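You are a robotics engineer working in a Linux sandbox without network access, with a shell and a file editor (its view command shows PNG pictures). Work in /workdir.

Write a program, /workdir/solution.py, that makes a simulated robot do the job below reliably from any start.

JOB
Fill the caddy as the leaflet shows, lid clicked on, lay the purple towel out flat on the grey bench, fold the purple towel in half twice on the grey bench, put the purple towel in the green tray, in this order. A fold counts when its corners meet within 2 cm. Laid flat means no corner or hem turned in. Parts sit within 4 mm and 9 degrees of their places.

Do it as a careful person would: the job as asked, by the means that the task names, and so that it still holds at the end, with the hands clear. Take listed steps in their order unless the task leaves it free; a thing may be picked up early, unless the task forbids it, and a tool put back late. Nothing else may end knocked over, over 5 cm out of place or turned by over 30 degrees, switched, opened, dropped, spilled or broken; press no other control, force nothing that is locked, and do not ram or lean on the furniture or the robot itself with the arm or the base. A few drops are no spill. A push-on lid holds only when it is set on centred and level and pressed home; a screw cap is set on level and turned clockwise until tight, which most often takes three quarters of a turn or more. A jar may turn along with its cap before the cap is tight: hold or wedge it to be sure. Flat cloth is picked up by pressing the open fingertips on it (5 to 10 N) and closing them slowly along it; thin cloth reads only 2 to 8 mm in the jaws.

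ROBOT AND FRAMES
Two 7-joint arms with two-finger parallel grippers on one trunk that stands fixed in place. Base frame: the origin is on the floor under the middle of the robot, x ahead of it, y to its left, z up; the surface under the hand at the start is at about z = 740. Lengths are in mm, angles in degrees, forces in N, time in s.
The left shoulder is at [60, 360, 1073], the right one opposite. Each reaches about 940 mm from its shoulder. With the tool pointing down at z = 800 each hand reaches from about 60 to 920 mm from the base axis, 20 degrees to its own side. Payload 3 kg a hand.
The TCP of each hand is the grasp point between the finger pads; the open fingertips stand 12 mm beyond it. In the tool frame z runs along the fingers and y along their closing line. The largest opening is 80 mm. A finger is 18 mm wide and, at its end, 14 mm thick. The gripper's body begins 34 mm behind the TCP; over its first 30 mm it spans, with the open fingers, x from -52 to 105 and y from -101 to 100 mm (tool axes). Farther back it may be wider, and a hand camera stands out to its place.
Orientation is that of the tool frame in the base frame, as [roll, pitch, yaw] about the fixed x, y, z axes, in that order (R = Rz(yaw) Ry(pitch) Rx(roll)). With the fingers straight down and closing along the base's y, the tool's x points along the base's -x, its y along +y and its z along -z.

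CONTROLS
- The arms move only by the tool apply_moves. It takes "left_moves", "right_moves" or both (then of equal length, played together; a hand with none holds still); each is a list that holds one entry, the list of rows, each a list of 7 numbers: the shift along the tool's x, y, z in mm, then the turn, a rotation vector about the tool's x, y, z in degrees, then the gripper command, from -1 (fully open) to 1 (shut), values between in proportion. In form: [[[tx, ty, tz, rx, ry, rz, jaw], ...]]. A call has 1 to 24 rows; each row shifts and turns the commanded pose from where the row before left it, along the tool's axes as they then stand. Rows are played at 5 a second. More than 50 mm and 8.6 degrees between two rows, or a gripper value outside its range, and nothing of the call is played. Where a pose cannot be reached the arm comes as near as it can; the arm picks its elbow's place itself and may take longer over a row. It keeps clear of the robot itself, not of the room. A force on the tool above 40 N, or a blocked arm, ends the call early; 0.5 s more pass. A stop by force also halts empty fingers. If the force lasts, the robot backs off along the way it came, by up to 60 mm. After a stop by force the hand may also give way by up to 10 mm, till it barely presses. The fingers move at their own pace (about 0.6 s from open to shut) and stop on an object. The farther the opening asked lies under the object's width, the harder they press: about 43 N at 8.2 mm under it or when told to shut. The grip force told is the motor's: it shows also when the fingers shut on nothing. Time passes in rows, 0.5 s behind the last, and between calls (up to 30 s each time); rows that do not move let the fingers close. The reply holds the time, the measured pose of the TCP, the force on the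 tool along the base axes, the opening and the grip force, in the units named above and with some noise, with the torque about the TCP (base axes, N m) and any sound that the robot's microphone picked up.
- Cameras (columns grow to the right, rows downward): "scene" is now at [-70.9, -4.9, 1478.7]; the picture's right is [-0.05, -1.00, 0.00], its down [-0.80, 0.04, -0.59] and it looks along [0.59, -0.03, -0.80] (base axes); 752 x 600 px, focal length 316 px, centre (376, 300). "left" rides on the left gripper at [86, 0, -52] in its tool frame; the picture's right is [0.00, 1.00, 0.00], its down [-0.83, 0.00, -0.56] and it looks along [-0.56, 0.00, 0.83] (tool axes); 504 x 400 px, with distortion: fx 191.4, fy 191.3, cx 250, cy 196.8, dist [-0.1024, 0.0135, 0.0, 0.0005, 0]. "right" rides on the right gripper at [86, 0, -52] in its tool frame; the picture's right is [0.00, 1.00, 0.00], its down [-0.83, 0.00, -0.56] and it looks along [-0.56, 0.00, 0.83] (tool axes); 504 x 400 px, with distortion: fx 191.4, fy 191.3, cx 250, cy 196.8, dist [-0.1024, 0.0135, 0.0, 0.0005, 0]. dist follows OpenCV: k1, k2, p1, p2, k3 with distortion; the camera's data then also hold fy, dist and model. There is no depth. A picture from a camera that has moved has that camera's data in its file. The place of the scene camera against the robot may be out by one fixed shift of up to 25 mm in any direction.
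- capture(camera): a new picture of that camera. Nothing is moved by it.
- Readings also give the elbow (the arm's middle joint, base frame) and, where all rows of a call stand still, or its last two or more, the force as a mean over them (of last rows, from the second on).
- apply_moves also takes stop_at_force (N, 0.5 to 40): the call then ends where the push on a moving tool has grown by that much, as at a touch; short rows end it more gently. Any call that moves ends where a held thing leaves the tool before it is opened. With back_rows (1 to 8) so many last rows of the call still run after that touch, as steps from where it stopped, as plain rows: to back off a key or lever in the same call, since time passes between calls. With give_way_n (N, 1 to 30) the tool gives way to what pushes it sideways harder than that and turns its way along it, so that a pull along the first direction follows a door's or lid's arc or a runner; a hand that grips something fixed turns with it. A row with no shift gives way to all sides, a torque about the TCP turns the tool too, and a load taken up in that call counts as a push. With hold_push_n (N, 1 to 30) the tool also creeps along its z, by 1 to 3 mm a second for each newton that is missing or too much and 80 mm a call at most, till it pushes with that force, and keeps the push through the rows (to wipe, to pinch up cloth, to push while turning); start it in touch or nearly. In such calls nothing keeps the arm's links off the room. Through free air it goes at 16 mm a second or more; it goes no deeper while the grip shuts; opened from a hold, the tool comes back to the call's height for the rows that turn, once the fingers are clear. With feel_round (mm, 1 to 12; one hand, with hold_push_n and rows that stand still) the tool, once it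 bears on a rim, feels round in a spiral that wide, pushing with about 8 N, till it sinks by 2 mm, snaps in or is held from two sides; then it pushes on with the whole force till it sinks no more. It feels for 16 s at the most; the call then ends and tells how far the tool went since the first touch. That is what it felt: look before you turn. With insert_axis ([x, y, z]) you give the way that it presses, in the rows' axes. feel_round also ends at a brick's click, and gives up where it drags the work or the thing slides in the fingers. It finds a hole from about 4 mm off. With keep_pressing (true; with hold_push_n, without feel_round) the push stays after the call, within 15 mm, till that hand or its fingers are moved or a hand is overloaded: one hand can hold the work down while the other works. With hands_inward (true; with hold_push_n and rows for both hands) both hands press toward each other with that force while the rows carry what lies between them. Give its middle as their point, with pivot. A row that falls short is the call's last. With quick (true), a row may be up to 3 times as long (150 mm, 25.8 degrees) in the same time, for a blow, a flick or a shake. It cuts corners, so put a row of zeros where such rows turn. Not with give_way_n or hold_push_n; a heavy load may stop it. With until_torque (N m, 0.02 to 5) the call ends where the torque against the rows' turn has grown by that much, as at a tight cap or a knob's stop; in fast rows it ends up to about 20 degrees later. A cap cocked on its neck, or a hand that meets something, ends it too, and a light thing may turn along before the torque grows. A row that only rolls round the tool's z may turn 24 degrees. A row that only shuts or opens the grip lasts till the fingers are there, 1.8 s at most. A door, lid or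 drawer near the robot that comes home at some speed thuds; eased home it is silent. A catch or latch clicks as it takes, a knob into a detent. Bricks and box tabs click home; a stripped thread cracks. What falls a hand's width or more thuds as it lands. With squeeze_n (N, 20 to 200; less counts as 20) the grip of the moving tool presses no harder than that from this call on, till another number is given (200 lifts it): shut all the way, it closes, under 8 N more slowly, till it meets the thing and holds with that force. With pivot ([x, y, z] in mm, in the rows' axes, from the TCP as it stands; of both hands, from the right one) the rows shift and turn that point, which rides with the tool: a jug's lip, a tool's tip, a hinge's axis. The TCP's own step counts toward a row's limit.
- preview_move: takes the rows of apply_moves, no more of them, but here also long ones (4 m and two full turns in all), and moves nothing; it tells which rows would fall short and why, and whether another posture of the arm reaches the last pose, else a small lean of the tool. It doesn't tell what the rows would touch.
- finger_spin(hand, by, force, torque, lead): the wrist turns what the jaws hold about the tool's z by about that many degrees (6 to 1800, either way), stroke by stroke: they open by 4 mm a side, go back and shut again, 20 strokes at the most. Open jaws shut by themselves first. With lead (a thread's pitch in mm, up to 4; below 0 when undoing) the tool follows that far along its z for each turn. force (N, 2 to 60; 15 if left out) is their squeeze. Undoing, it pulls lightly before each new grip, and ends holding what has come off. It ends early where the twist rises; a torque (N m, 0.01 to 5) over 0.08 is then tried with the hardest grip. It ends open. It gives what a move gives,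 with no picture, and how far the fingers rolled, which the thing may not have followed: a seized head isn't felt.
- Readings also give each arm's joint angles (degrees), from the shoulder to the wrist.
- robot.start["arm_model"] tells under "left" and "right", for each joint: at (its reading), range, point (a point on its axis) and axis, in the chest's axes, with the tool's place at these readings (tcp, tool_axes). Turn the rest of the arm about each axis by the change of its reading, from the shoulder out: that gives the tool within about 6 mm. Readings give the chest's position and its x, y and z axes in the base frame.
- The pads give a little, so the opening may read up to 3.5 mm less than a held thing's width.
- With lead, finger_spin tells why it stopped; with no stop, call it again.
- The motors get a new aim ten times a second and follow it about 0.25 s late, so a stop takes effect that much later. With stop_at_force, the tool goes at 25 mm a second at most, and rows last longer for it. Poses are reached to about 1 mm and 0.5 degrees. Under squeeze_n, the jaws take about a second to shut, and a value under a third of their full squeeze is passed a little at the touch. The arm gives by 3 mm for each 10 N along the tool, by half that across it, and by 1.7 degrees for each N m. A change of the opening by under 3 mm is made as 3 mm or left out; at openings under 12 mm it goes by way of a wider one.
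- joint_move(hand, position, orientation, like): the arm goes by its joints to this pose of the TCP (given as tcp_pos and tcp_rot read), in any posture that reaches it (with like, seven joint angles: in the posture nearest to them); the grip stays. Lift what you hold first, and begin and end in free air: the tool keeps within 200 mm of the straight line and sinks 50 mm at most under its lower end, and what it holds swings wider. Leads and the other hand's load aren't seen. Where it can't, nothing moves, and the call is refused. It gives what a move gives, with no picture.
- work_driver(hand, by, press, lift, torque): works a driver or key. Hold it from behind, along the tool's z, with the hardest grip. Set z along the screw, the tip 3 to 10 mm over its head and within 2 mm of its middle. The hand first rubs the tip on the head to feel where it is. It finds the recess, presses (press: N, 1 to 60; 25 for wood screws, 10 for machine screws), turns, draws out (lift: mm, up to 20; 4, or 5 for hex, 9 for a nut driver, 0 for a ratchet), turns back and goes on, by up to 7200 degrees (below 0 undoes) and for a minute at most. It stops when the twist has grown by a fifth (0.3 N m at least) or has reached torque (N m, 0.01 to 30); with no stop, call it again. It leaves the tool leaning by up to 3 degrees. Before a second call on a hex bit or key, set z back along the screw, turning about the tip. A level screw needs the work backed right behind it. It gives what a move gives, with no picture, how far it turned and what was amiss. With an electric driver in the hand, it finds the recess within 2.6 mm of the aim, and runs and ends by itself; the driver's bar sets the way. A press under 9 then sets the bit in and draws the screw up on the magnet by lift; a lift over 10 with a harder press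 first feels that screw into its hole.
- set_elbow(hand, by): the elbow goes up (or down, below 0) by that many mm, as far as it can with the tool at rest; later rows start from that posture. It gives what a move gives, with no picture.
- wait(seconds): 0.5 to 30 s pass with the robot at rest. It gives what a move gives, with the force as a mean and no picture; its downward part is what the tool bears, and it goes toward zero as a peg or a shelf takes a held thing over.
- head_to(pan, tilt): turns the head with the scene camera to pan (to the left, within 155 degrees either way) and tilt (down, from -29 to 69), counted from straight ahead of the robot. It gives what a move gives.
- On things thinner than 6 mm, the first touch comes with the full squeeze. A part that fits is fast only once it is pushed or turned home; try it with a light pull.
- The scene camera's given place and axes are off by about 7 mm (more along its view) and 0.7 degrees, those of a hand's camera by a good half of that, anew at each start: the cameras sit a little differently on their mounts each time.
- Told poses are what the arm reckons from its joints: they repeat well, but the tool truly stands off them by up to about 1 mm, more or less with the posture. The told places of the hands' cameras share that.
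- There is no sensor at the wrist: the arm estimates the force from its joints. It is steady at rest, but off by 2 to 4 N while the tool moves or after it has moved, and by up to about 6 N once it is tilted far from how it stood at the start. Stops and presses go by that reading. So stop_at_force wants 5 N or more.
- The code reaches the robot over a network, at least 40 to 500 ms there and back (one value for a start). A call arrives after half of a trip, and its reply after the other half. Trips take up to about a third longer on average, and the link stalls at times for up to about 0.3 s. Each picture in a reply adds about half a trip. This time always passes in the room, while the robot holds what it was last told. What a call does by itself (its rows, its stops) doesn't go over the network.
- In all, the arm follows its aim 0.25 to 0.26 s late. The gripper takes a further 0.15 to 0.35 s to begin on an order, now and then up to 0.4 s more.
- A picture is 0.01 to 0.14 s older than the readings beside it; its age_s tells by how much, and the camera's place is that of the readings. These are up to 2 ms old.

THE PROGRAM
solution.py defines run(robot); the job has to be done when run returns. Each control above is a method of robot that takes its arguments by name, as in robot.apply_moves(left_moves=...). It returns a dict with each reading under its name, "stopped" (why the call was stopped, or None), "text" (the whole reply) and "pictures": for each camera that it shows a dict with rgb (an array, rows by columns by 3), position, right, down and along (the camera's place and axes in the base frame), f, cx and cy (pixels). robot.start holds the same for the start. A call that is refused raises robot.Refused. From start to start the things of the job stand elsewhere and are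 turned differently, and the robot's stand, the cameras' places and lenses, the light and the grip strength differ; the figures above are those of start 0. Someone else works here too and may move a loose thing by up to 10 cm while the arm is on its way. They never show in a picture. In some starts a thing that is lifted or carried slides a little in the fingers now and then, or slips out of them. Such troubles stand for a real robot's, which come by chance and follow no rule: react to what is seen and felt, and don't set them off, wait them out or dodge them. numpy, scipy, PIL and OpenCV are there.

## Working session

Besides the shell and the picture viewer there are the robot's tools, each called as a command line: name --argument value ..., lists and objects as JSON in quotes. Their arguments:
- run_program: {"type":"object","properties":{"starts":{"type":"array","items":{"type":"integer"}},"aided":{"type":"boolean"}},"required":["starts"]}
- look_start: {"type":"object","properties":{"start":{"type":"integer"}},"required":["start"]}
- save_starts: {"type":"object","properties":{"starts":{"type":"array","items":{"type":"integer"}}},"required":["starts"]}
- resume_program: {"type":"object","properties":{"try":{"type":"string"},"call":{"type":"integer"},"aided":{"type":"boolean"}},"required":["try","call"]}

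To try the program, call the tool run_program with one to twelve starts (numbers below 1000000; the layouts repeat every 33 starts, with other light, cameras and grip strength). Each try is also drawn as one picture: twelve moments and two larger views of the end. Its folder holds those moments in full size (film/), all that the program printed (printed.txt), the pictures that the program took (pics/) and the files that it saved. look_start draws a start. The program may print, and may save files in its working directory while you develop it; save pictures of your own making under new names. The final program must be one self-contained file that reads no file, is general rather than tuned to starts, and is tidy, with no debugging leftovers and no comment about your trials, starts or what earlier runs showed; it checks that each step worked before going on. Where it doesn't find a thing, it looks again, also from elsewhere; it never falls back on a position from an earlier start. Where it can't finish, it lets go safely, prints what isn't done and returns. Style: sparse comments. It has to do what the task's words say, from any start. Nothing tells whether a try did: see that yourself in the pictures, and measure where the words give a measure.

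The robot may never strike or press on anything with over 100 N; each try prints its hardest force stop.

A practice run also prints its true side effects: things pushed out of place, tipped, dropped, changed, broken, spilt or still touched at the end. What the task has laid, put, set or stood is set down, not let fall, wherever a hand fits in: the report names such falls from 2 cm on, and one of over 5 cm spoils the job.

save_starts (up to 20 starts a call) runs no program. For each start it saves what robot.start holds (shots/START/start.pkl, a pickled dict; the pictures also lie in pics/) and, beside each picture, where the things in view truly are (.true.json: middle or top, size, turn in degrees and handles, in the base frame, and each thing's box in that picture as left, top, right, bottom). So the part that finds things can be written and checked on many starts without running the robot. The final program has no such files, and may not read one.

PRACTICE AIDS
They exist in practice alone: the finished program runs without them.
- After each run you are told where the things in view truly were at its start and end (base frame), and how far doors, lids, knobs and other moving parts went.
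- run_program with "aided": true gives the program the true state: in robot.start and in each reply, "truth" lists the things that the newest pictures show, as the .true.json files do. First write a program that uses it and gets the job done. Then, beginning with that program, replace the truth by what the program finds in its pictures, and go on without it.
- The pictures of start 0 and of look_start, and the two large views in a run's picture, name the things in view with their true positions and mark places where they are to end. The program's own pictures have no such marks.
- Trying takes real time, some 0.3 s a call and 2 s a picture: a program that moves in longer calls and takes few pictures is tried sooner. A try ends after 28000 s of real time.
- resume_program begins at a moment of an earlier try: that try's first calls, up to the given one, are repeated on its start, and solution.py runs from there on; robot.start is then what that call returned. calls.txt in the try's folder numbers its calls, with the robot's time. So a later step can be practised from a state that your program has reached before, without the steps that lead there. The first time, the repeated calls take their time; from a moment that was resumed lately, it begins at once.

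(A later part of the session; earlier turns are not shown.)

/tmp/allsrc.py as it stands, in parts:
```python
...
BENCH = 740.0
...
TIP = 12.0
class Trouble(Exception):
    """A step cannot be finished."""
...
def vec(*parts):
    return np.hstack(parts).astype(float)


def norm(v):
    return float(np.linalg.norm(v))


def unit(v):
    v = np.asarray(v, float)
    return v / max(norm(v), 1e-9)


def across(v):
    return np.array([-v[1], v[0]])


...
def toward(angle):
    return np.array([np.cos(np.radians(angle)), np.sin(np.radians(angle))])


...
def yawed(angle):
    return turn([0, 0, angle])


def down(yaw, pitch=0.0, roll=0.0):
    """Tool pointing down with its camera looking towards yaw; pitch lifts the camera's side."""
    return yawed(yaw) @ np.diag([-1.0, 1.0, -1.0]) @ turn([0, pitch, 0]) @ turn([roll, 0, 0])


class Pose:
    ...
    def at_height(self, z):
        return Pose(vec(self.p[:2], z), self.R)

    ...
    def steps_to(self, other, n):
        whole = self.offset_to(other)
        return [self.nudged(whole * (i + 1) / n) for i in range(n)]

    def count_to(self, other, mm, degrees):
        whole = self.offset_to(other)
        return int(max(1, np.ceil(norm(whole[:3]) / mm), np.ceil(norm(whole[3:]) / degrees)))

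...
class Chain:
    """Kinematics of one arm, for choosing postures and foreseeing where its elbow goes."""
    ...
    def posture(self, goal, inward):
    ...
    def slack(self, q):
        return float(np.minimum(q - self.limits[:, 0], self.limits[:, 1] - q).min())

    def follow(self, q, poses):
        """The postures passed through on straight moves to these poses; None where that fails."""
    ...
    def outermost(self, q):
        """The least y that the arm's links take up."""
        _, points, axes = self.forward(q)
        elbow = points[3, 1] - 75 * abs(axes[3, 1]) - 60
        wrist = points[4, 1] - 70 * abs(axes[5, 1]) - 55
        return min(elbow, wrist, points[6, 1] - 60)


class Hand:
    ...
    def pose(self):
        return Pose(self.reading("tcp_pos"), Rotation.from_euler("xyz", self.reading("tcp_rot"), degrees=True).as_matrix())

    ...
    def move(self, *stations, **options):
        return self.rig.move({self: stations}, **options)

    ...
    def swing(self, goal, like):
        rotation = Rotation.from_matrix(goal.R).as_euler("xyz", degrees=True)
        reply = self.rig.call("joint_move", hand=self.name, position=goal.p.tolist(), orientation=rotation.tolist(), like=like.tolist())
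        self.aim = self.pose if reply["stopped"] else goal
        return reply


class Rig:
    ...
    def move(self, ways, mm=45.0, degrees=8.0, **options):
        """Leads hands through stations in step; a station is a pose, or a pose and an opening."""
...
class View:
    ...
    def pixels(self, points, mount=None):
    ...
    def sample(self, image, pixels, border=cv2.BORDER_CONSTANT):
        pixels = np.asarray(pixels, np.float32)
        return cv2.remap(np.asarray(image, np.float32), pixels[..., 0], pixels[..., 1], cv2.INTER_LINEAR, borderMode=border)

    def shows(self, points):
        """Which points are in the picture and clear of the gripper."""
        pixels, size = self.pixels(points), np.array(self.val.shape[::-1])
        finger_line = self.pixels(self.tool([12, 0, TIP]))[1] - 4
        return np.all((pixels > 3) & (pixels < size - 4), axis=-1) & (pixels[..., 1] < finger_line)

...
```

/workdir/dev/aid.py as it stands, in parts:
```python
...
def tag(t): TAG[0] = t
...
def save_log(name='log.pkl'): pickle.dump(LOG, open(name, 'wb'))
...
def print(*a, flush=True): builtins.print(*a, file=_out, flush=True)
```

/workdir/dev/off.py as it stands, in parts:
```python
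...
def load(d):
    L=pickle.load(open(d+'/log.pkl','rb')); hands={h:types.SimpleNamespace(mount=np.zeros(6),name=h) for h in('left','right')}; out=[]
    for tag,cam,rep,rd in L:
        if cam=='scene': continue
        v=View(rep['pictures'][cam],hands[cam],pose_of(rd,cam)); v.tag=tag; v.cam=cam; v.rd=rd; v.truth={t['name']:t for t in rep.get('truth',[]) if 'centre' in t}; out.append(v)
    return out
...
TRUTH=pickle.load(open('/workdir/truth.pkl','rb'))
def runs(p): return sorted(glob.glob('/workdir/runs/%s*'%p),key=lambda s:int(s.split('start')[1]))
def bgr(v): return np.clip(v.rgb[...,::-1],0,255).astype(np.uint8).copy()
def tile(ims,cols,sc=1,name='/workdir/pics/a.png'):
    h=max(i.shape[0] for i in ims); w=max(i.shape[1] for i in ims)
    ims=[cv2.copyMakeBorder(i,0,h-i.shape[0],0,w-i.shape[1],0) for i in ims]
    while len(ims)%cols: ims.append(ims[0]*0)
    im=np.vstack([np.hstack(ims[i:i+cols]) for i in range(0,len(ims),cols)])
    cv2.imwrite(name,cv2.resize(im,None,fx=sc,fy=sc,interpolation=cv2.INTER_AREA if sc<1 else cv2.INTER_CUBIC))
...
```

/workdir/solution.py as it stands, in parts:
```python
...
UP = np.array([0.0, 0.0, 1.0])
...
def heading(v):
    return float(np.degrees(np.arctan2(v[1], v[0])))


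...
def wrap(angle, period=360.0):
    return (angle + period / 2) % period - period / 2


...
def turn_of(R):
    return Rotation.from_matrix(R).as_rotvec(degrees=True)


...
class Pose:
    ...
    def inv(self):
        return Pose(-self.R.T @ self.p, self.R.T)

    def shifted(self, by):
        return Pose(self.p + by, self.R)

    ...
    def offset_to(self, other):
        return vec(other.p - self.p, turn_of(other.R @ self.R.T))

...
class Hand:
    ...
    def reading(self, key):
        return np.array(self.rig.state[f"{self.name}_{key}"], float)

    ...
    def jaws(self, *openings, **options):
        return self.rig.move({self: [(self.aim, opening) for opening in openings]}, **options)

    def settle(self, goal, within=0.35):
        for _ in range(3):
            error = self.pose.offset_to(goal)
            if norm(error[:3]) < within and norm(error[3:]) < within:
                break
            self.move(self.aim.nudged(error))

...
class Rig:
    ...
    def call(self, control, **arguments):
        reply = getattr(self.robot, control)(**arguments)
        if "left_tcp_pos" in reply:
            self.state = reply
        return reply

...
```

```bash
cd /workdir/dev && cat > cal1.py <<'E'
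from off import *
from scipy.optimize import least_squares
def ring(r,n=24):
    a=np.arange(n)*2*np.pi/n; d=np.c_[np.cos(a),np.sin(a)]; return d*r,d
def frame(hx,hy,step=4):
    P,N=[],[]
    for s in(-1,1):
        for t in np.linspace(-hy+2,hy-2,max(2,int(2*hy/step))): P.append([s*hx,t]);N.append([s,0])
        for t in np.linspace(-hx+2,hx-2,max(1,int(2*hx/step))) if hx>4 else [0]: P.append([t,s*hy]);N.append([0,s])
    return np.array(P,float),np.array(N,float)
G0=np.array([[0,0,50,105],[-20,73,22.2,0],[-20,12,13.5,13.5],[-20,-60,13,36],[29,78,3.2,10.5],[29,30,4.5,0],[29,-16,5.7,0],[29,-72,13,0]],float)
def model(G):
    P,N=[],[]
    for g,g0 in zip(G,G0):
        if g0[3]: p,n=frame(g0[2],g0[3]); p=p*g[2:]/g0[2:]
        else: p,n=ring(g[2],max(10,int(g0[2]*1.5)))
        P.append(p+g[:2]);N.append(n)
    idx=np.concatenate([[i]*len(p) for i,p in enumerate(P)])
    P=np.vstack(P);N=np.vstack(N)
    return np.c_[P,np.zeros(len(P))],np.c_[N,np.zeros(len(P))],idx
def search(v,px,nr,reach):
    t=np.arange(-reach,reach+.01,.5)
    tan=np.c_[-nr[:,1],nr[:,0]]
    prof=sum(v.sample(v.rgb,px[:,None]+nr[:,None]*t[None,:,None]+k*tan[:,None],cv2.BORDER_REPLICATE) for k in(-1,0,1))/3
    g=np.linalg.norm(prof[:,2:]-prof[:,:-2],axis=2); tt=t[1:-1]
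    i=np.clip(np.argmax(g*np.exp(-(tt/reach)**2),1),1,len(tt)-2); k=np.arange(len(i))
    a,b,c=g[k,i-1],g[k,i],g[k,i+1]
    ok=(b>=a)&(b>=c)&(b>4)
    return tt[i]+.5*np.clip(.5*(a-c)/np.minimum(a-2*b+c,-1e-6),-1,1),b*ok
sets=[]
for d in runs('011')+runs('004'):
    s=int(d.split('start')[1]); V=[v for v in load(d) if v.cam=='right' and v.tool.p[0]>450 and v.tool.p[2]<990]
    sets.append((V,np.array(TRUTH[s]['wooden caddy']['centre'][:2])))
G=G0.copy(); X=np.zeros((len(sets),10))
for X_,(V,c) in zip(X,sets): X_[6:8]=c; X_[9]=776
def place(x): return Pose([x[6],x[7],x[9]],yawed(x[8]))
for it,reach in enumerate([9,6,4,3,2.5,2,2]):
    P,N,idx=model(G); obs=[]
    for k,(V,c) in enumerate(sets):
        W=place(X[k])
        for v in V:
            px=v.pixels(W(P),X[k,:6]); tg=v.pixels(W(P+.5*np.c_[-N[:,1],N[:,0],N[:,2]]),X[k,:6])-px; tg/=np.linalg.norm(tg,axis=1)[:,None]; nr=np.c_[tg[:,1],-tg[:,0]]
            off,st=search(v,px,nr,reach); ok=v.shows(W(P))&(st>0)
            if reach>4: ok&=idx==0
            obs.append((k,v,ok,(px+nr*off[:,None])[ok],nr[ok]))
    def res(z,split=False):
        X=z[:len(sets)*10].reshape(-1,10); Gz=z[len(sets)*10:].reshape(-1,4); P=model(Gz)[0]
        r=[((v.pixels(place(X[k])(P[ok]),X[k,:6])-q)*n).sum(1) for k,v,ok,q,n in obs]
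        if split: return r
        return np.concatenate(r+[(X[:,:3]/4*.3).ravel(),(X[:,3:6]/.4*.3).ravel(),(X[:,9]-776)*.6,(Gz[0,:2]-G0[0,:2])*50,(Gz-G0).ravel()*(.05 if reach<=4 else 50),(Gz[0,2:]-G0[0,2:])*10])
    r=least_squares(res,np.r_[X.ravel(),G.ravel()],loss='cauchy',f_scale=.5 if reach<4 else 1.5,max_nfev=8)
    X=r.x[:len(sets)*10].reshape(-1,10); G=r.x[len(sets)*10:].reshape(-1,4)
    print(reach,np.median(np.abs(r.fun)))
np.set_printoptions(precision=2)
print(X);print(G)
for (k,v,ok,q,n),e in zip(obs,res(r.x,True)): print(k,v.tool.p.round(),len(e),np.median(np.abs(e)).round(2),np.median(e[n[:,0]>.7]).round(2),np.median(e[n[:,0]<-.7]).round(2),np.median(e[n[:,1]>.7]).round(2),np.median(e[n[:,1]<-.7]).round(2))
pickle.dump(X,open('/tmp/X.pkl','wb'))
E
time python3 cal1.py
```

```text
9 1.2166228460922581
6 0.6307769354902347
4 0.3543500474929388
3 0.1951097758636573
2.5 0.14170787767963414
2 0.11915076162281382
2 0.11334548627085911
[[  -1.      1.5    -0.15   -0.22    0.19   -0.17  548.95 -353.37   -0.03  774.07]
 [  -0.87    1.08    1.42   -0.      0.18    0.06  547.98 -253.13    0.2   774.88]
 [   0.06   -0.01   -7.18   -0.07   -0.15   -0.16  549.1  -353.03   -0.27  774.73]
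 [   0.93   -1.06    4.17    0.11    0.04   -0.25  548.56 -252.91   -0.01  775.01]
 [   3.34    3.16   -4.96    0.02   -0.51    0.21  548.19 -250.55   -0.22  775.68]]
[[  8.96  -0.34  50.05 105.3 ]
 [-11.    72.06  22.22  -0.  ]
 [-11.29  11.76  13.58  13.62]
 [-11.26 -60.4   13.01  36.06]
 [ 37.03  77.82   3.02  10.48]
 [ 37.56  29.98   4.38  -0.  ]
 [ 37.71 -16.4    5.41   0.  ]
 [ 37.51 -72.96  12.85   0.  ]]
0 [ 590. -353.  900.] 90 0.18 0.41 0.06 -0.52 -0.03
0 [ 558. -333.  900.] 105 0.15 -0.54 -0.06 0.01 0.04
0 [ 558. -373.  900.] 68 0.14 -0.55 -0.06 0.08 0.0
0 [ 560. -353.  900.] 103 0.18 -0.23 0.0 -0.04 -0.63
1 [ 590. -253.  900.] 239 0.09 0.01 0.03 0.07 -0.07
1 [ 558. -234.  900.] 238 0.11 0.01 -0.03 -0.08 -0.05
1 [ 558. -273.  900.] 258 0.09 -0.0 0.05 -0.03 0.06
1 [ 560. -253.  900.] 229 0.08 -0.01 0.04 -0.02 -0.01
2 [ 590. -353.  900.] 227 0.11 0.03 -0.03 0.12 -0.04
2 [ 558. -333.  900.] 211 0.11 0.08 0.04 -0.1 0.03
2 [ 558. -373.  900.] 224 0.13 -0.02 0.14 -0.09 -0.08
2 [ 560. -353.  900.] 196 0.09 -0.07 -0.15 -0.02 -0.08
3 [ 591. -252.  900.] 221 0.16 -0.13 -0.04 -0.18 0.23
3 [ 558. -233.  900.] 243 0.11 -0.04 0.06 0.18 -0.04
3 [ 558. -273.  900.] 241 0.14 0.1 -0.14 0.08 -0.09
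3 [ 560. -253.  899.] 204 0.13 0.11 0.14 0.07 0.11
4 [ 561. -253.  900.] 248 0.09 -0.02 -0.02 -0.04 -0.13
4 [ 599. -253.  851.] 233 0.12 -0.04 -0.02 -0.01 0.03
4 [ 520. -254.  900.] 228 0.14 0.12 0.1 0.08 0.1
real	0m14.755s
user	0m16.908s
sys	0m0.382s
```

look_start --start 15

```text
t: 0.0
left_tcp_pos: [638.9, 120.7, 1030.5]
left_tcp_rot: [-179.9, 0.0, 180.0]
left_wrist_force: [0.0, 0.0, 0.0]
left_wrist_torque: [0.0, 0.0, 0.0]
left_finger_gap: 80.0
left_grasp_force: 0.1
left_joint angles: [17.9, 15.5, 5.0, 104.2, -1.4, 60.3, 23.3]
left_elbow: [212.9, 303.0, 1355.9]
right_tcp_pos: [603.5, -344.2, 998.3]
right_tcp_rot: [-180.0, 0.1, -180.0]
right_wrist_force: [0.0, 0.0, 0.0]
right_wrist_torque: [0.0, 0.0, 0.0]
right_finger_gap: 80.0
right_grasp_force: 0.1
right_joint angles: [2.4, 4.1, -0.7, 124.9, 0.1, 50.9, 1.6]
right_elbow: [165.0, -357.1, 1381.9]
chest position: [0.1, -0.0, 1073.0]
chest axes: [[1.0, 0.0004, 0.0], [-0.0004, 1.0, 0.0], [0.0, 0.0, 1.0]]
pictures: runs/016_start15/pics/000_scene.png, runs/016_start15/pics/000_right.png, runs/016_start15/pics/000_left.png
```

View /workdir/runs/016_start15/pics/000_scene.png

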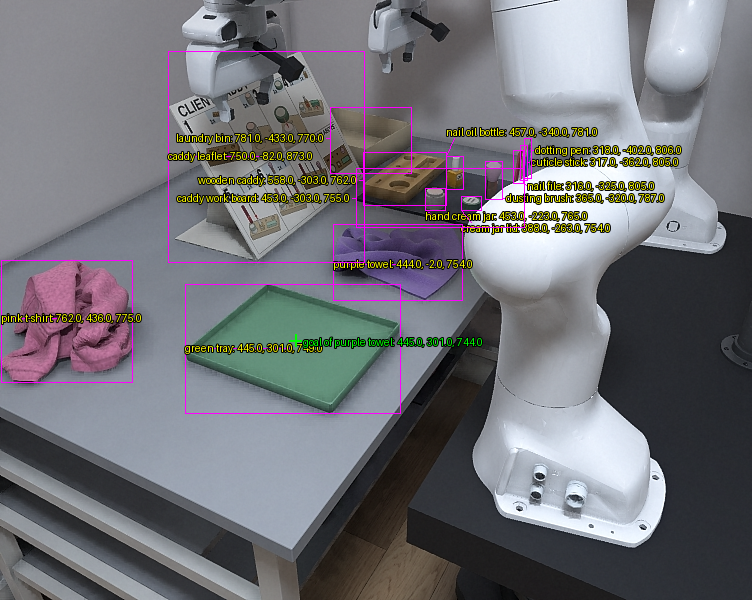

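```bash
cd /workdir/dev && cat > k2.py <<'E'
from off import *
import time
st=pickle.load(open('/workdir/shots/0/start.pkl','rb'))
C={h:Chain(st['arm_model'][h],np.array(st['chest position'])) for h in('left','right')}
R=C['right']
print(R.limits)
for name,p,yaws in [('b22',[264,-420,757],[90,-90,180,0]),('b31',[259,-368,757],[76,-104,166,-14]),('b19',[263,-274,757],[101,-79,11,191]),('file',[316,-375,835],[0,90,-90,180]),('pen',[318,-352,835],[0,90,-90,180]),('pen',[318,-502,835],[0,90,-90,180])]:
    for yaw in yaws:
        out=[]
        for inward in (0,60,120,180,240,290):
            q=R.posture(Pose(p,down(yaw)),inward)
            out.append('-' if q is None else '%d:%.0f/%.0f'%(inward,R.slack(q),R.outermost(q)))
            if q is not None: last=q
        print(name,yaw,out,last if out[-1]!='-' else '')
E
python3 k2.py
```

```text
[[-164.  164.]
 [ -99.   99.]
 [-164.  164.]
 [   6.  174.]
 [-164.  164.]
 [ -33.  179.]
 [-209.  119.]]
b22 90 ['-', '-', '120:7/-480', '180:4/-480', '240:2/-480', '290:0/-480'] [ -83.5  -56.3  116.8  173.6  112.7   53.7 -166.4]
b22 -90 ['-', '-', '120:7/-480', '180:4/-480', '240:2/-480', '290:0/-480'] [-83.5 -56.4 116.8 173.6 112.7  53.7  13.6]
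b22 180 ['-', '-', '120:7/-480', '180:4/-480', '240:2/-480', '290:0/-480'] [-83.5 -56.3 116.8 173.6 112.7  53.7 103.6]
b22 0 ['-', '-', '120:7/-480', '180:4/-480', '240:2/-480', '290:0/-480'] [-83.5 -56.3 116.8 173.6 112.7  53.7 -76.4]
b31 76 ['-', '-', '120:6/-428', '180:3/-428', '240:1/-428', '-'] 
b31 -104 ['-', '-', '120:6/-428', '180:3/-428', '240:1/-428', '-'] 
b31 166 ['-', '-', '120:6/-428', '180:3/-428', '-', '-'] 
b31 -14 ['-', '-', '120:6/-428', '180:3/-428', '240:1/-428', '-'] 
b19 101 ['-', '-', '120:7/-334', '180:5/-334', '240:3/-334', '290:2/-334'] [ -46.3  -55.9  116.3  172.3  111.2   52.8 -138.7]
b19 -79 ['-', '-', '120:7/-334', '180:5/-334', '240:3/-334', '290:2/-334'] [-46.3 -55.9 116.3 172.3 111.2  52.8  41.3]
b19 11 ['-', '-', '120:7/-334', '180:5/-334', '240:3/-334', '290:2/-334'] [-46.3 -55.9 116.3 172.3 111.2  52.8 -48.7]
b19 191 ['-', '-', '120:7/-334', '180:2/-334', '-', '-'] 
file 0 ['-', '-', '-', '-', '240:0/-435', '290:0/-435'] [-61.5 -66.   92.4 173.6  89.6  65.9 -54.5]
file 90 ['-', '-', '-', '-', '240:0/-435', '290:0/-435'] [ -61.5  -66.    92.4  173.6   89.6   65.9 -144.5]
file -90 ['-', '-', '-', '-', '240:0/-435', '290:0/-435'] [-61.5 -66.   92.4 173.6  89.6  65.9  35.5]
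file 180 ['-', '-', '-', '-', '-', '-'] 
pen 0 ['-', '-', '-', '-', '240:0/-412', '290:1/-412'] [-56.8 -65.7  92.4 173.3  89.4  65.6 -49.4]
pen 90 ['-', '-', '-', '-', '240:0/-412', '290:1/-412'] [ -56.8  -65.7   92.4  173.3   89.4   65.6 -139.4]
pen -90 ['-', '-', '-', '-', '240:0/-412', '290:1/-412'] [-56.8 -65.7  92.4 173.3  89.4  65.6  40.6]
pen 180 ['-', '-', '-', '-', '-', '-'] 
pen 0 ['-', '60:1/-562', '120:4/-562', '180:5/-562', '240:7/-562', '290:7/-562'] [-96.2 -61.5  93.2 166.9  86.1  61.6 -81.3]
pen 90 ['-', '60:1/-562', '120:4/-562', '180:5/-562', '240:7/-562', '290:7/-562'] [ -96.2  -61.5   93.2  166.9   86.1   61.6 -171.4]
pen -90 ['-', '60:1/-562', '120:4/-562', '180:5/-562', '240:7/-562', '290:7/-562'] [-96.2 -61.5  93.2 166.9  86.1  61.6   8.7]
pen 180 ['-', '-', '120:4/-562', '180:5/-562', '240:7/-562', '290:7/-562'] [-96.2 -61.5  93.2 166.9  86.1  61.6  98.7]
```

```bash
cd /workdir/dev && cat > ov1.py <<'E'
from off import *
X=pickle.load(open('/tmp/X.pkl','rb'))[4]
V=[v for v in load('/workdir/runs/004_start1') if v.cam=='right']
for v in V: v.hand.mount=X[:6]
T=TRUTH[1]
def ring(r,z,n=40):
    a=np.arange(n+1)*2*np.pi/n; return np.c_[r*np.cos(a),r*np.sin(a),np.full(n+1,z)]
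def rect(x,y,z): return np.array([[x,y,z],[-x,y,z],[-x,-y,z],[x,-y,z],[x,y,z]],float)
M={'hand cream jar':[ring(20,0),ring(20,26),ring(17.5,35)],'cream jar lid':[ring(21,0),ring(21,12),ring(16,12)],
'nail oil bottle':[rect(12.5,12.5,0),rect(12.5,12.5,36),ring(7,66),ring(7,42)],'dusting brush':[ring(11,0),ring(11,42),ring(17,66),ring(14.5,78)],
'sanding block':[rect(35,12,0),rect(35,12,24)],'nail file':[rect(9,2,110),rect(9,2,20)],'cuticle stick':[ring(2.5,110),ring(2.5,20)],'dotting pen':[ring(4,20),ring(4,90),ring(1,111)]}
rows=[]
S=5
for n,m in M.items():
    t=T[n]; P=Pose([*t['centre'][:2],t['foot_top_z'][0]],yawed(t['yaw'])); row=[]
    for v in [V[i] for i in ((3,5,6,7) if n[:4] in('sand','cuti','dott') or n=='nail file' else (1,3,6,7))] +[V[4]]:
        c=v.pixels(np.array(t['centre'])); o=np.round(c-[32,32])
        im=cv2.warpAffine(np.clip(bgr(v)*1.4,0,255).astype(np.uint8),np.array([[S,0,-o[0]*S],[0,S,-o[1]*S]],float),(64*S,64*S),flags=cv2.INTER_CUBIC)
        for l in m: cv2.polylines(im,[((v.pixels(P(l))-o)*S*8).astype(np.int32)],False,(0,255,255),1,cv2.LINE_AA,3)
        row.append(im)
    rows+=row
tile(rows[:20],5,1,'/workdir/pics/a.png'); tile(rows[20:],5,1,'/workdir/pics/b.png')
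E
python3 ov1.py
```

```text
(no output)
```

View /workdir/pics/a.png

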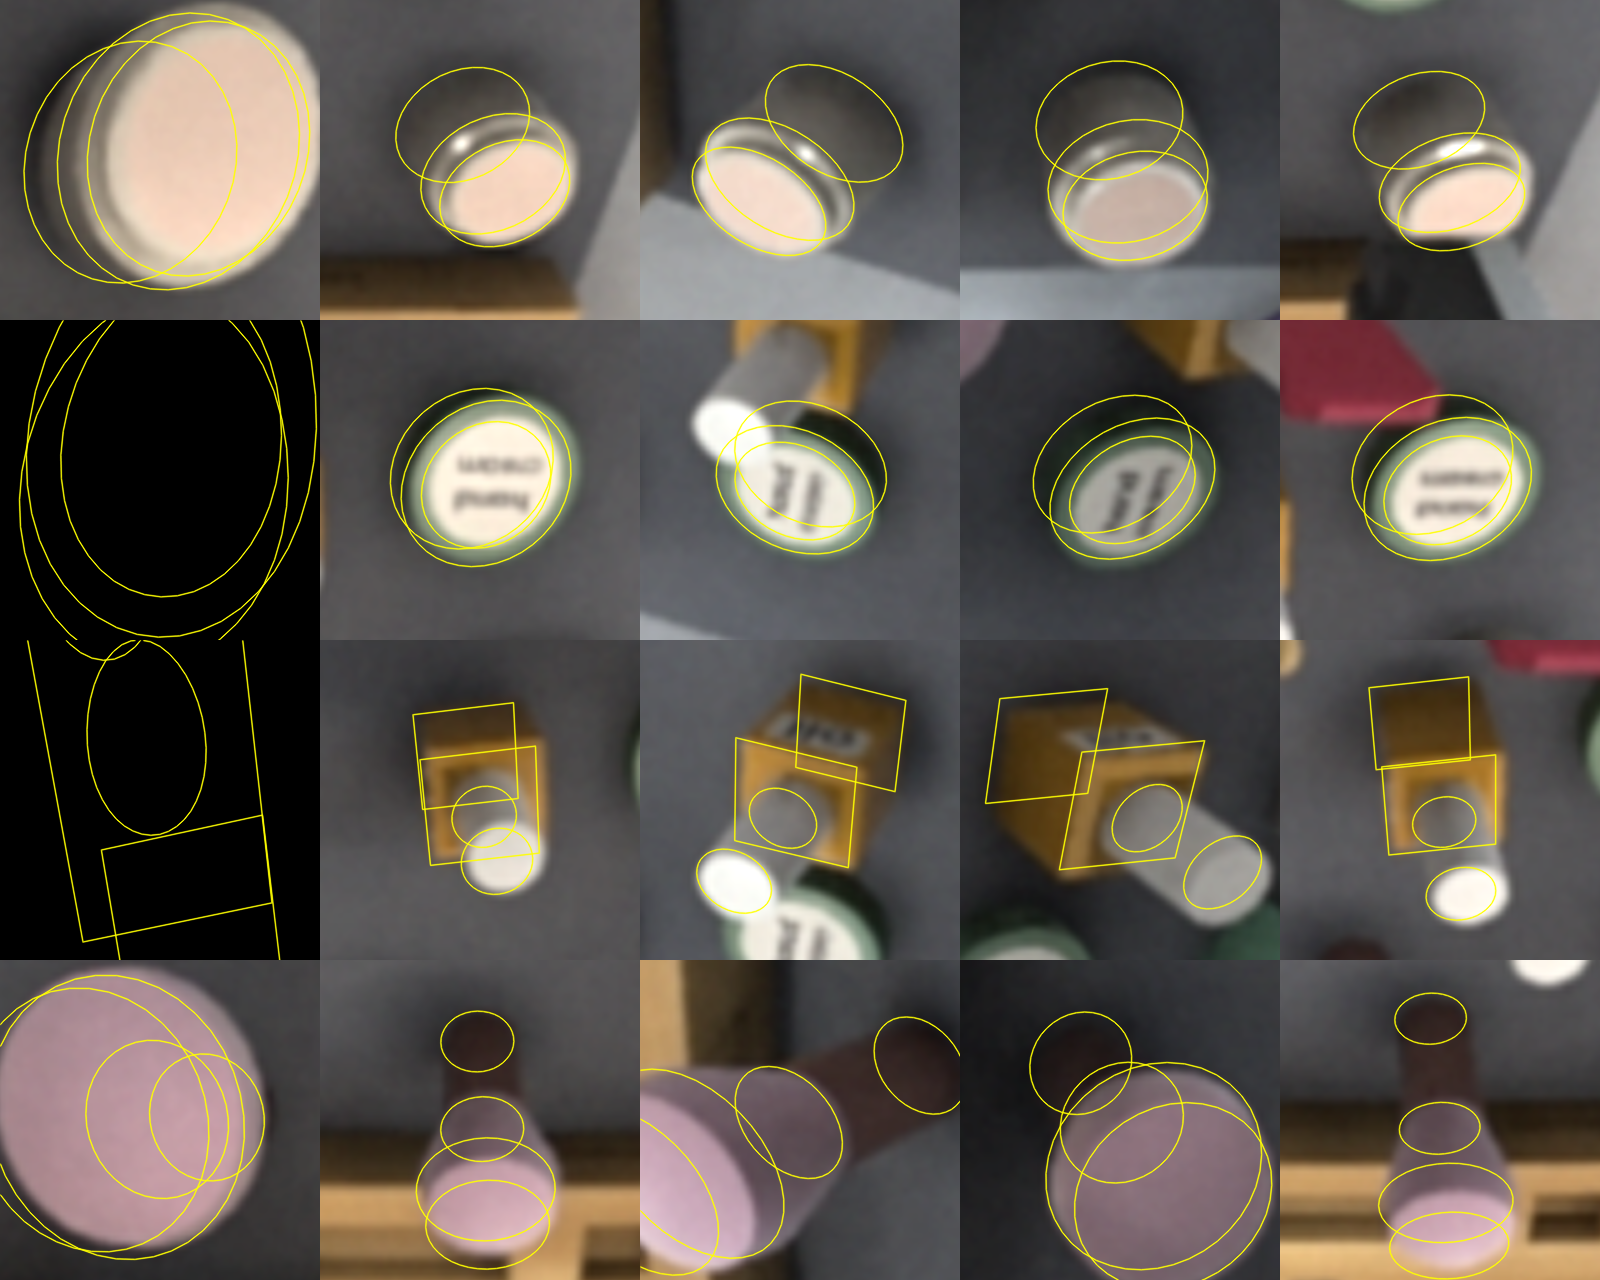

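```bash
cd /workdir && cat > src/40_room.py <<'E'


# ---------------------------------------------------------------- keeping clear

def ring(radius, z, count=32):
    angles = np.arange(count) * 2 * np.pi / count
    return np.c_[radius * np.cos(angles), radius * np.sin(angles), np.full(count, z)]


def lathe(*profile):
    return np.vstack([ring(radius, z) for z, radius in profile])


def cuboid(half_x, half_y, low, high):
    return np.array([[x, y, z] for z in (low, high) for x, y in ((half_x, half_y), (-half_x, half_y), (-half_x, -half_y), (half_x, -half_y))], float)


def lattice(*spans, step=7.0):
    axes = [np.linspace(low, high, int(np.ceil(abs(high - low) / step)) + 1) for low, high in spans]
    return np.stack(np.meshgrid(*axes), -1).reshape(-1, len(spans))


GRIPPER_BODY = np.vstack([lattice((-24, 24), (-102, 102), (-34, -34)), lattice((-31, 31), (-102, 102), (-62, -62)),
                          lattice((-54, -26), (-20, 20), (-44, -44)), lattice((70, 110), (-20, 20), (-43, -43)),
                          lattice((30, 112), (-20, 20), (-68, -68)), lattice((-54, -54), (-20, 20), (-90, -50)), ring(52, -100), ring(60, -150)])


def gripper_points(opening):
    finger = np.vstack([lattice((-w, w), (0, thick), (z, z), step=5) for z, w, thick in ((TIP, 9, 14), (-8, 11, 17), (-28, 13, 26))])
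    finger[:, 1] += opening / 2
    return np.vstack([finger, finger * [1, -1, 1], GRIPPER_BODY])


class Prism:
    """The space under some points."""

    def __init__(self, points):
        self.hull = cv2.convexHull(np.asarray(points, np.float32)[:, :2].copy())[:, 0].astype(float)
        self.top = float(np.max(np.asarray(points)[:, 2]))
        self.centre = self.hull.mean(0)
        sides = [unit(across(a - b)) for a, b in zip(self.hull, np.roll(self.hull, -1, 0))]
        self.normals = np.array(sides + [toward(angle) for angle in range(0, 360, 45)])
        self.offsets = (self.hull @ self.normals.T).max(0)

    def aside(self, points):
        return (points[:, :2] @ self.normals.T - self.offsets).max(1)

    def distance(self, points):
        return float(np.maximum(self.aside(points), points[:, 2] - self.top).min())


class Room:
    """What is known to stand about, and ways for the hands that keep clear of it."""

    def __init__(self, rig):
        self.rig = rig
        self.wall = -540.0
        self.floors, self.things = {}, {}

    def obstacles(self, but=()):
        return [prism for name, prisms in self.things.items() if name not in but for prism in prisms]

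    def clearance(self, points, but=()):
        if points[:, 2].min() < BENCH + 1 or any(floor.distance(points) < 1 for floor in self.floors.values()):
            return -1.0
        return min([points[:, 1].min() - self.wall - 4] + [prism.distance(points) for prism in self.obstacles(but)])

    def headroom(self, start, goal, body, margin, but=()):
        """The lowest height at which the tool can go from above one pose to above another."""
        way = [start] + start.steps_to(goal, start.count_to(goal, 12, 6))
        points = np.vstack([pose.at_height(0)(body) for pose in way])
        height = BENCH + margin - points[:, 2].min()
        for prism in self.obstacles(but) + list(self.floors.values()):
            over = points[prism.aside(points) < 10, 2]
            if len(over):
                height = max(height, prism.top + margin - over.min())
        return height

    def fits(self, hand, postures):
        chain = hand.chain
        return postures is not None and all(chain.slack(q) > 1.5 and chain.outermost(q) > self.wall + 8 for q in postures)

    def posture_for(self, hand, poses):
        for inward in (0, 120, 220):
            q = hand.chain.posture(poses[0], inward)
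            if q is not None and self.fits(hand, hand.chain.follow(q, poses[1:])):
                return q
        return None

    def travel(self, hand, goal, then=(), load=None, margin=25.0, but=(), mm=45.0):
        """Goes up, over and down to a pose, in a posture from which the poses in then can be reached."""
        body = gripper_points(hand.opening)
        body = body if load is None else np.vstack([body, load])
        height = max(self.headroom(hand.aim, goal, body, margin, but), min(hand.aim.p[2], goal.p[2]))
        way = [hand.aim.at_height(max(height, hand.aim.p[2])), goal.at_height(max(height, goal.p[2])), goal]
        passed = hand.chain.follow(hand.joints, way + list(then))
        if self.fits(hand, passed[2:] if passed else None) and max(abs(q[4]) for q in passed[-2:]) < 50:
            return hand.move(*way, mm=mm)
        for extra in (50, 20, 100):
            over = goal.at_height(max(height + extra, goal.p[2]))
            q = self.posture_for(hand, [over, goal, *then])
            if q is not None:
                break
        else:
            raise Trouble(f"the {hand.name} hand cannot reach {goal.p.round()}")
        if hand.aim.p[2] < height + extra:
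            hand.move(hand.aim.at_height(height + extra), mm=mm)
        hand.swing(over, q)
        return hand.move(goal, mm=mm)
E
cat > dev/c0.py <<'E'
from off import *
import time
st=pickle.load(open('/workdir/shots/0/start.pkl','rb'))
SH={'hand cream jar':[lathe((0,20),(35,20))],'cream jar lid':[lathe((0,21),(12,21))],'nail oil bottle':[cuboid(12.5,12.5,0,40),lathe((40,7.5),(66,7.5))],'dusting brush':[lathe((0,17),(78,17))],
'sanding block':[cuboid(35,12,0,24)],'nail file':[cuboid(9,2,0,110)],'cuticle stick':[lathe((0,2.5),(110,2.5))],'dotting pen':[lathe((0,4),(111,4))]}
for s in range(33):
    T=TRUTH[s]; room=Room(None); c=np.array(T['wooden caddy']['centre'][:2]); room.wall=c[1]-290
    C=Pose(vec(c,748))
    room.floors={'board':Prism(C(cuboid(165,120,-8,0)+[-105,0,0])),'caddy':Prism(C(cuboid(50,105,0,28)))}
    P={n:Pose([*T[n]['centre'][:2],T[n]['foot_top_z'][0]],yawed(T[n]['yaw'])) for n in SH if n in T}
    room.things={n:[Prism(P[n](p)) for p in SH[n]] for n in P}
    room.things['holder']=[Prism(C(cuboid(15,54,0,22)+[-241,-60,0]))]
    out=[]
    for n,h,opts in [('hand cream jar',28,[(y,52) for y in range(0,360,10)]),('cream jar lid',14.5,[(y,54) for y in range(0,360,10)]),('sanding block',27,[(0,38),(180,38),(90,80),(270,80)]),('nail oil bottle',37,[(y,38) for y in range(0,360,90)]),('dusting brush',66,[(y,46) for y in range(0,360,10)])]:
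        if n not in P: continue
        o=''
        for pitch in (0,15,30,-15):
            best=max((room.clearance(Pose(P[n]([0,0,h+abs(pitch)*.07]),P[n].R@down(y,pitch))(gripper_points(op)),[n]),y) for y,op in opts)
            o+='%3d'%min(best[0],30)
            if best[0]>10: break
        out.append(n.split()[-1]+o.ljust(12)); del room.things[n]
    print('%2d'%s,*out)
E
cd dev && time python3 c0.py
```

```text
 0 jar 23          lid 30          block 30          bottle  1 11       brush 30         
 1 jar 27          lid  4  9 11    block  5 12       bottle  2  0 -1 -1 brush 30         
 2 jar 30          lid  2  5 11    block -1  2  4  2 bottle 12          brush 26         
 3 jar  2  5  3  5 lid 12          block 30          bottle  3 19       brush 30         
 4 jar 15          lid  9 11       block 30          bottle 29          brush 30         
 5 jar 18          lid 30          block-27-63-42 -9 bottle  7  7 30    brush 30         
 6 jar 30          lid 13          block 30          bottle -1 -1 -1 -1 brush 10         
 7 jar 30          lid 24          block 30          bottle  0  1 -2  0 brush 30         
 8 jar 30          lid 17          block 30          bottle -1  6  1  0 brush 30         
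 9 jar 30          lid 17          block 30          bottle  0  0  0  0 brush 30         
10 jar 23          lid  8  2 11    block 30          bottle 18          brush 29         
11 jar 30          lid  9  9 17    block 30          bottle -1  2  8  5 brush 30         
12 jar 16          lid 26          block 30          bottle -1  2 30    brush 30         
13 jar 30          lid 30          block  0  1 -2 -2 bottle -1 -1  7  0 brush 27         
14 jar 22          lid  8  9 15    block 30          bottle 30          brush 12         
15 jar 30          lid  4  6 10    bottle 22          brush 15         
16 jar 12          lid  0 -1 10    block 30          bottle 18          brush 21         
17 jar 30          lid 17          block 29          bottle -1 -1 -1 -1 brush 30         
18 jar 30          lid 19          block 30          bottle -2 -1 -2 -1 brush 30         
19 jar 17          lid 30          block 30          bottle -1 -1 -1 -1 brush 30         
20 jar 18          lid  8 10       block 30          bottle  3 19       brush 22         
21 jar 11          lid  1  3 11    block 30          bottle 21          brush 14         
22 jar 30          lid 11          block  1  1  1  9 bottle  2  0  0  6 brush 30         
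23 jar 30          lid 18          block 30          bottle  0  4  0 -1 brush 30         
24 jar 29          lid 30          block  0-36-16 -2 bottle  2  9 11    brush 30         
25 jar 15          lid  8  9 22    block 30          bottle  5 14       brush 30         
26 jar 30          lid 18          block 30          bottle  3 19       brush 30         
27 jar 29          lid  7  7  9  9 block 27          bottle 28          brush 16         
28 jar 30          lid 16          block -1 -1 -1 -1 bottle -1 -1 -1 -1 brush 14         
29 jar 30          lid 10          block 16          bottle  3 19       brush 30         
30 jar 20          lid  7  0 16    block 30          bottle 15          brush 29         
31 jar 16          lid 22          block  0  8  7 11 bottle 30          brush 12         
32 jar 30          lid 24          block  5  5  5  7 bottle 12          brush 30         
real	0m13.035s
user	0m13.063s
sys	0m0.132s
```

```bash
cd /workdir && cat > src/50_parts.py <<'E'


# ---------------------------------------------------------------- the caddy and its parts

BOARD, CADDY_TOP, HOLDER_TOP = 748.0, 776.0, 770.0
CAMERA = np.array([86.0, 0.0, -52.0])
ANY_WAY = tuple(range(0, 360, 15))


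class Part:
    """A part's frame stands on its foot and, once it is in place, lies like the caddy's."""

    def __init__(self, name, pieces, pocket, depth, grip, grasps, turns=ANY_WAY):
        self.name, self.pieces, self.depth, self.grip, self.grasps, self.turns = name, pieces, depth, grip, grasps, turns
        self.seat = vec(pocket, -depth)
        self.points = np.vstack(pieces)
        self.height = float(self.points[:, 2].max())
        self.pose = None

    def prisms(self):
        return [Prism(self.pose(piece)) for piece in self.pieces]


def all_round(width):
    return [(yaw, 0, width) for yaw in ANY_WAY]


def caddy_parts():
    block_grasps = [(yaw, shift, 24) for yaw in (90, 270) for shift in (0, -18, 18)] + [(0, 0, 70), (180, 0, 70)]
    return [
        Part("jar", [lathe((0, 20), (26, 20)), lathe((26, 17.5), (35, 17.5))], (-20, 72), 13, 16, all_round(40)),
        Part("lid", [lathe((0, 21), (12, 21))], (-20, 72), -13, 2, all_round(42)),
        Part("block", [cuboid(12, 35, 0, 24)], (-20, -60), 13, 15, block_grasps, (0, 180)),
        Part("bottle", [cuboid(12.5, 12.5, 0, 36), lathe((40, 7.5), (66, 7.5))], (-20, 12), 13, 46, all_round(15), (0,)),
        Part("file", [cuboid(2, 9, 0, 110)], (28, 78), 22, 74, [(0, 0, 18), (180, 0, 18)], (0, 180)),
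        Part("stick", [lathe((0, 2.5), (110, 2.5))], (28, 30), 22, 74, all_round(5)),
        Part("brush", [lathe((0, 11), (42, 11)), lathe((42, 12), (64, 17), (76, 14.5))], (28, -72), 13, 54, all_round(34)),
        Part("pen", [lathe((0, 4), (92, 4), (111, 1))], (28, -16), 22, 72, all_round(8)),
    ]


class Grasp:
    def __init__(self, part, yaw, shift, width, pitch):
        sag = TIP * np.cos(np.radians(pitch)) + 9 * abs(np.sin(np.radians(pitch)))
        self.tool = Pose([0, shift, part.grip + sag], down(yaw, pitch))
        self.width, self.opening = width, min(80.0, width + 13)
        self.cost = 0.15 * abs(pitch) + 0.1 * abs(shift) + 4 * (width > 60)
E
cat > dev/c1.py <<'E'
NAMES = dict(jar='hand cream jar', lid='cream jar lid', block='sanding block', bottle='nail oil bottle', file='nail file', stick='cuticle stick', brush='dusting brush', pen='dotting pen')
TR = {}
def snap(hand, name):
    tag(name)
    r = hand.rig.call('capture', camera=hand.name)
    TR.update({t['name']: t for t in r['truth'] if 'centre' in t})
    return {t['name']: t for t in r['truth'] if 'centre' in t}
def true_pose(part):
    t = TR[NAMES[part.name]]
    return Pose([*t['centre'][:2], t['centre'][2] - part.height / 2 if part.name == 'block' else t['foot_top_z'][0]], yawed(t['yaw'] + 90))
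def tell(part, what):
    t = TR[NAMES[part.name]]; print('  TRUE', part.name, what, t['centre'], 'yaw', t['yaw'], 'tilt', t['tilt'], t['foot_top_z'])
def above(room, hand, point, R, d):
    pose = Pose(point + d * UP - R @ CAMERA, R)
    return pose.at_height(max(pose.p[2], room.headroom(pose, pose, gripper_points(hand.opening), 15)))
def cost_of(room, pose, opening, but):
    c = room.clearance(pose(gripper_points(opening)), but)
    facing = wrap(heading(np.cross(pose.R[:, 1], UP)) - 45) + 45
    return np.inf if c < 3 else 15 - min(c, 15) + 0.02 * abs(facing)
def choose(room, hand, part, caddy):
    plans = []
    for pitch in (0, 12, 22, 32, -15, -30):
        for yaw, shift, width in part.grasps:
            g = Grasp(part, yaw, shift, width, pitch)
            c = g.cost + cost_of(room, part.pose * g.tool, g.opening, [part.name])
            if c < np.inf: plans.append((c, g))
    plans.sort(key=lambda p: p[0]); done = []
    for c, g in plans:
        if done and c > min(d[0] for d in done) or len(done) > 5: break
        pick = part.pose * g.tool
        if room.posture_for(hand, [pick.shifted(60 * UP), pick]) is None: continue
        puts = [caddy * Pose(part.seat, yawed(t)) * g.tool for t in part.turns]
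        costs = [cost_of(room, p, g.opening, [part.name, 'jar' if part.name == 'lid' else '']) + 0.02 * norm(pick.offset_to(p)[3:]) for p in puts]
        for i in np.argsort(costs)[:3]:
            if costs[i] < np.inf and room.posture_for(hand, [puts[i].shifted(50 * UP), puts[i]]) is not None:
                done.append((c + costs[i], g, puts[i])); break
    return min(done, key=lambda d: d[0]) if done else None
def run(robot):
    rig = Rig(robot); L, R = rig.left, rig.right; room = Room(rig); parts = caddy_parts()
    try:
        TR.update({t['name']: t for t in robot.start['truth'] if 'centre' in t})
        room.things['unknown'] = [Prism(cuboid(300, 700, 0, 865) + [500, 0, 0])]
        room.travel(L, Pose([450, 300, 1000], down(0)))
        room.travel(R, Pose([440, -320, 1000], down(0))); snap(R, 'survey')
        c = np.array(TR['wooden caddy']['centre'][:2]); caddy = Pose(vec(c, CADDY_TOP)); room.wall = c[1] - 290
        room.travel(R, Pose([c[0] - 170, c[1], 960], down(0, 10))); snap(R, 'survey2')
        del room.things['unknown']
        room.floors = {'board': Prism(caddy(cuboid(165, 120, -36, -28) + [-105, 0, 0])), 'caddy': Prism(caddy(cuboid(50, 105, -28, 0)))}
        room.things['holder'] = [Prism(caddy(cuboid(15, 54, -28, -6) + [-241, -60, 0]))]
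        room.things['bin'] = [Prism(caddy(cuboid(100, 300, -28, 30) + [190, 0, 0]))]
        for p in parts: p.pose = true_pose(p); room.things[p.name] = p.prisms()
        for dx, dy, z, yaw, pitch in [(32, 0, 890, 0, 0), (0, 20, 890, 80, 0), (0, -20, 890, -70, 0), (0, 0, 890, 0, 20)]:
            room.travel(R, Pose([c[0] + dx, c[1] + dy, z], down(yaw, pitch))); snap(R, 'cal')
        for part in parts:
            tag(part.name); n = part.name
            part.pose = true_pose(part); t0 = time.time()
            plan = choose(room, R, part, caddy)
            if plan is None: print('NO PLAN', n); continue
            cost, g, put = plan; pick = part.pose * g.tool
            print('PLAN', n, '%.1f' % cost, 'pick', turn_of(pick.R @ down(0).T).round(), 'put', turn_of(put.R @ down(0).T).round(), 'took %.1f' % (time.time() - t0))
            room.travel(R, above(room, R, part.pose([0, 0, part.height]), pick.R, 100)); snap(R, n + ' above'); tell(part, 'above')
            part.pose = true_pose(part); pick = part.pose * g.tool; room.things[n] = part.prisms()
            hover = pick.shifted(UP * (part.height - part.grip + 15))
            R.jaws(g.opening); room.travel(R, hover, [pick], but=[n], margin=12); R.settle(hover); snap(R, n + ' hover'); tell(part, 'hover')
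            if norm(true_pose(part).p - part.pose.p) > 3: print('MOVED', n)
            R.move(pick, stop_at_force=8); R.settle(pick)
            R.jaws(0, 0); snap(R, n + ' gripped'); tell(part, 'gripped')
            del room.things[n]
            load = g.tool.inv()(part.points)
            R.move(pick.shifted(UP * 32), mm=16); snap(R, n + ' lifted'); tell(part, 'lifted')
            over = put.shifted(UP * (max(part.depth, 0) + (14 if n == 'lid' else 6)))
            room.travel(R, over, [put], load=load, margin=12, mm=30); R.settle(over); snap(R, n + ' over'); tell(part, 'over')
            print('  joints', R.joints, 'elbow', R.reading('elbow'))
            r = R.move(put.shifted(-6 * UP), mm=2.5, stop_at_force=7); snap(R, n + ' down'); tell(part, 'down')
            print('  SUNK', n, (R.pose.p - put.p).round(1))
            if n == 'lid':
                R.move(*[R.aim] * 12, hold_push_n=28); snap(R, n + ' pressed'); tell(part, 'pressed'); print('  SUNK', n, (R.pose.p - put.p).round(1))
            R.move(R.aim.shifted(UP * 0.5)); R.jaws(g.opening, g.opening)
            R.move(R.aim.shifted(UP * (part.height - part.grip + 25)), mm=25); snap(R, n + ' left'); tell(part, 'left')
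            part.pose = true_pose(part); room.things[n] = part.prisms()
        room.travel(R, Pose([c[0], c[1], 930], down(0))); snap(R, 'end')
    finally:
        save_log()
E
cat src/*.py dev/aid.py dev/c1.py > solution.py && python3 -m pyflakes solution.py 2>/dev/null | head; python3 -c "import ast;ast.parse(open('solution.py').read())"
```

```text
(no output)
```

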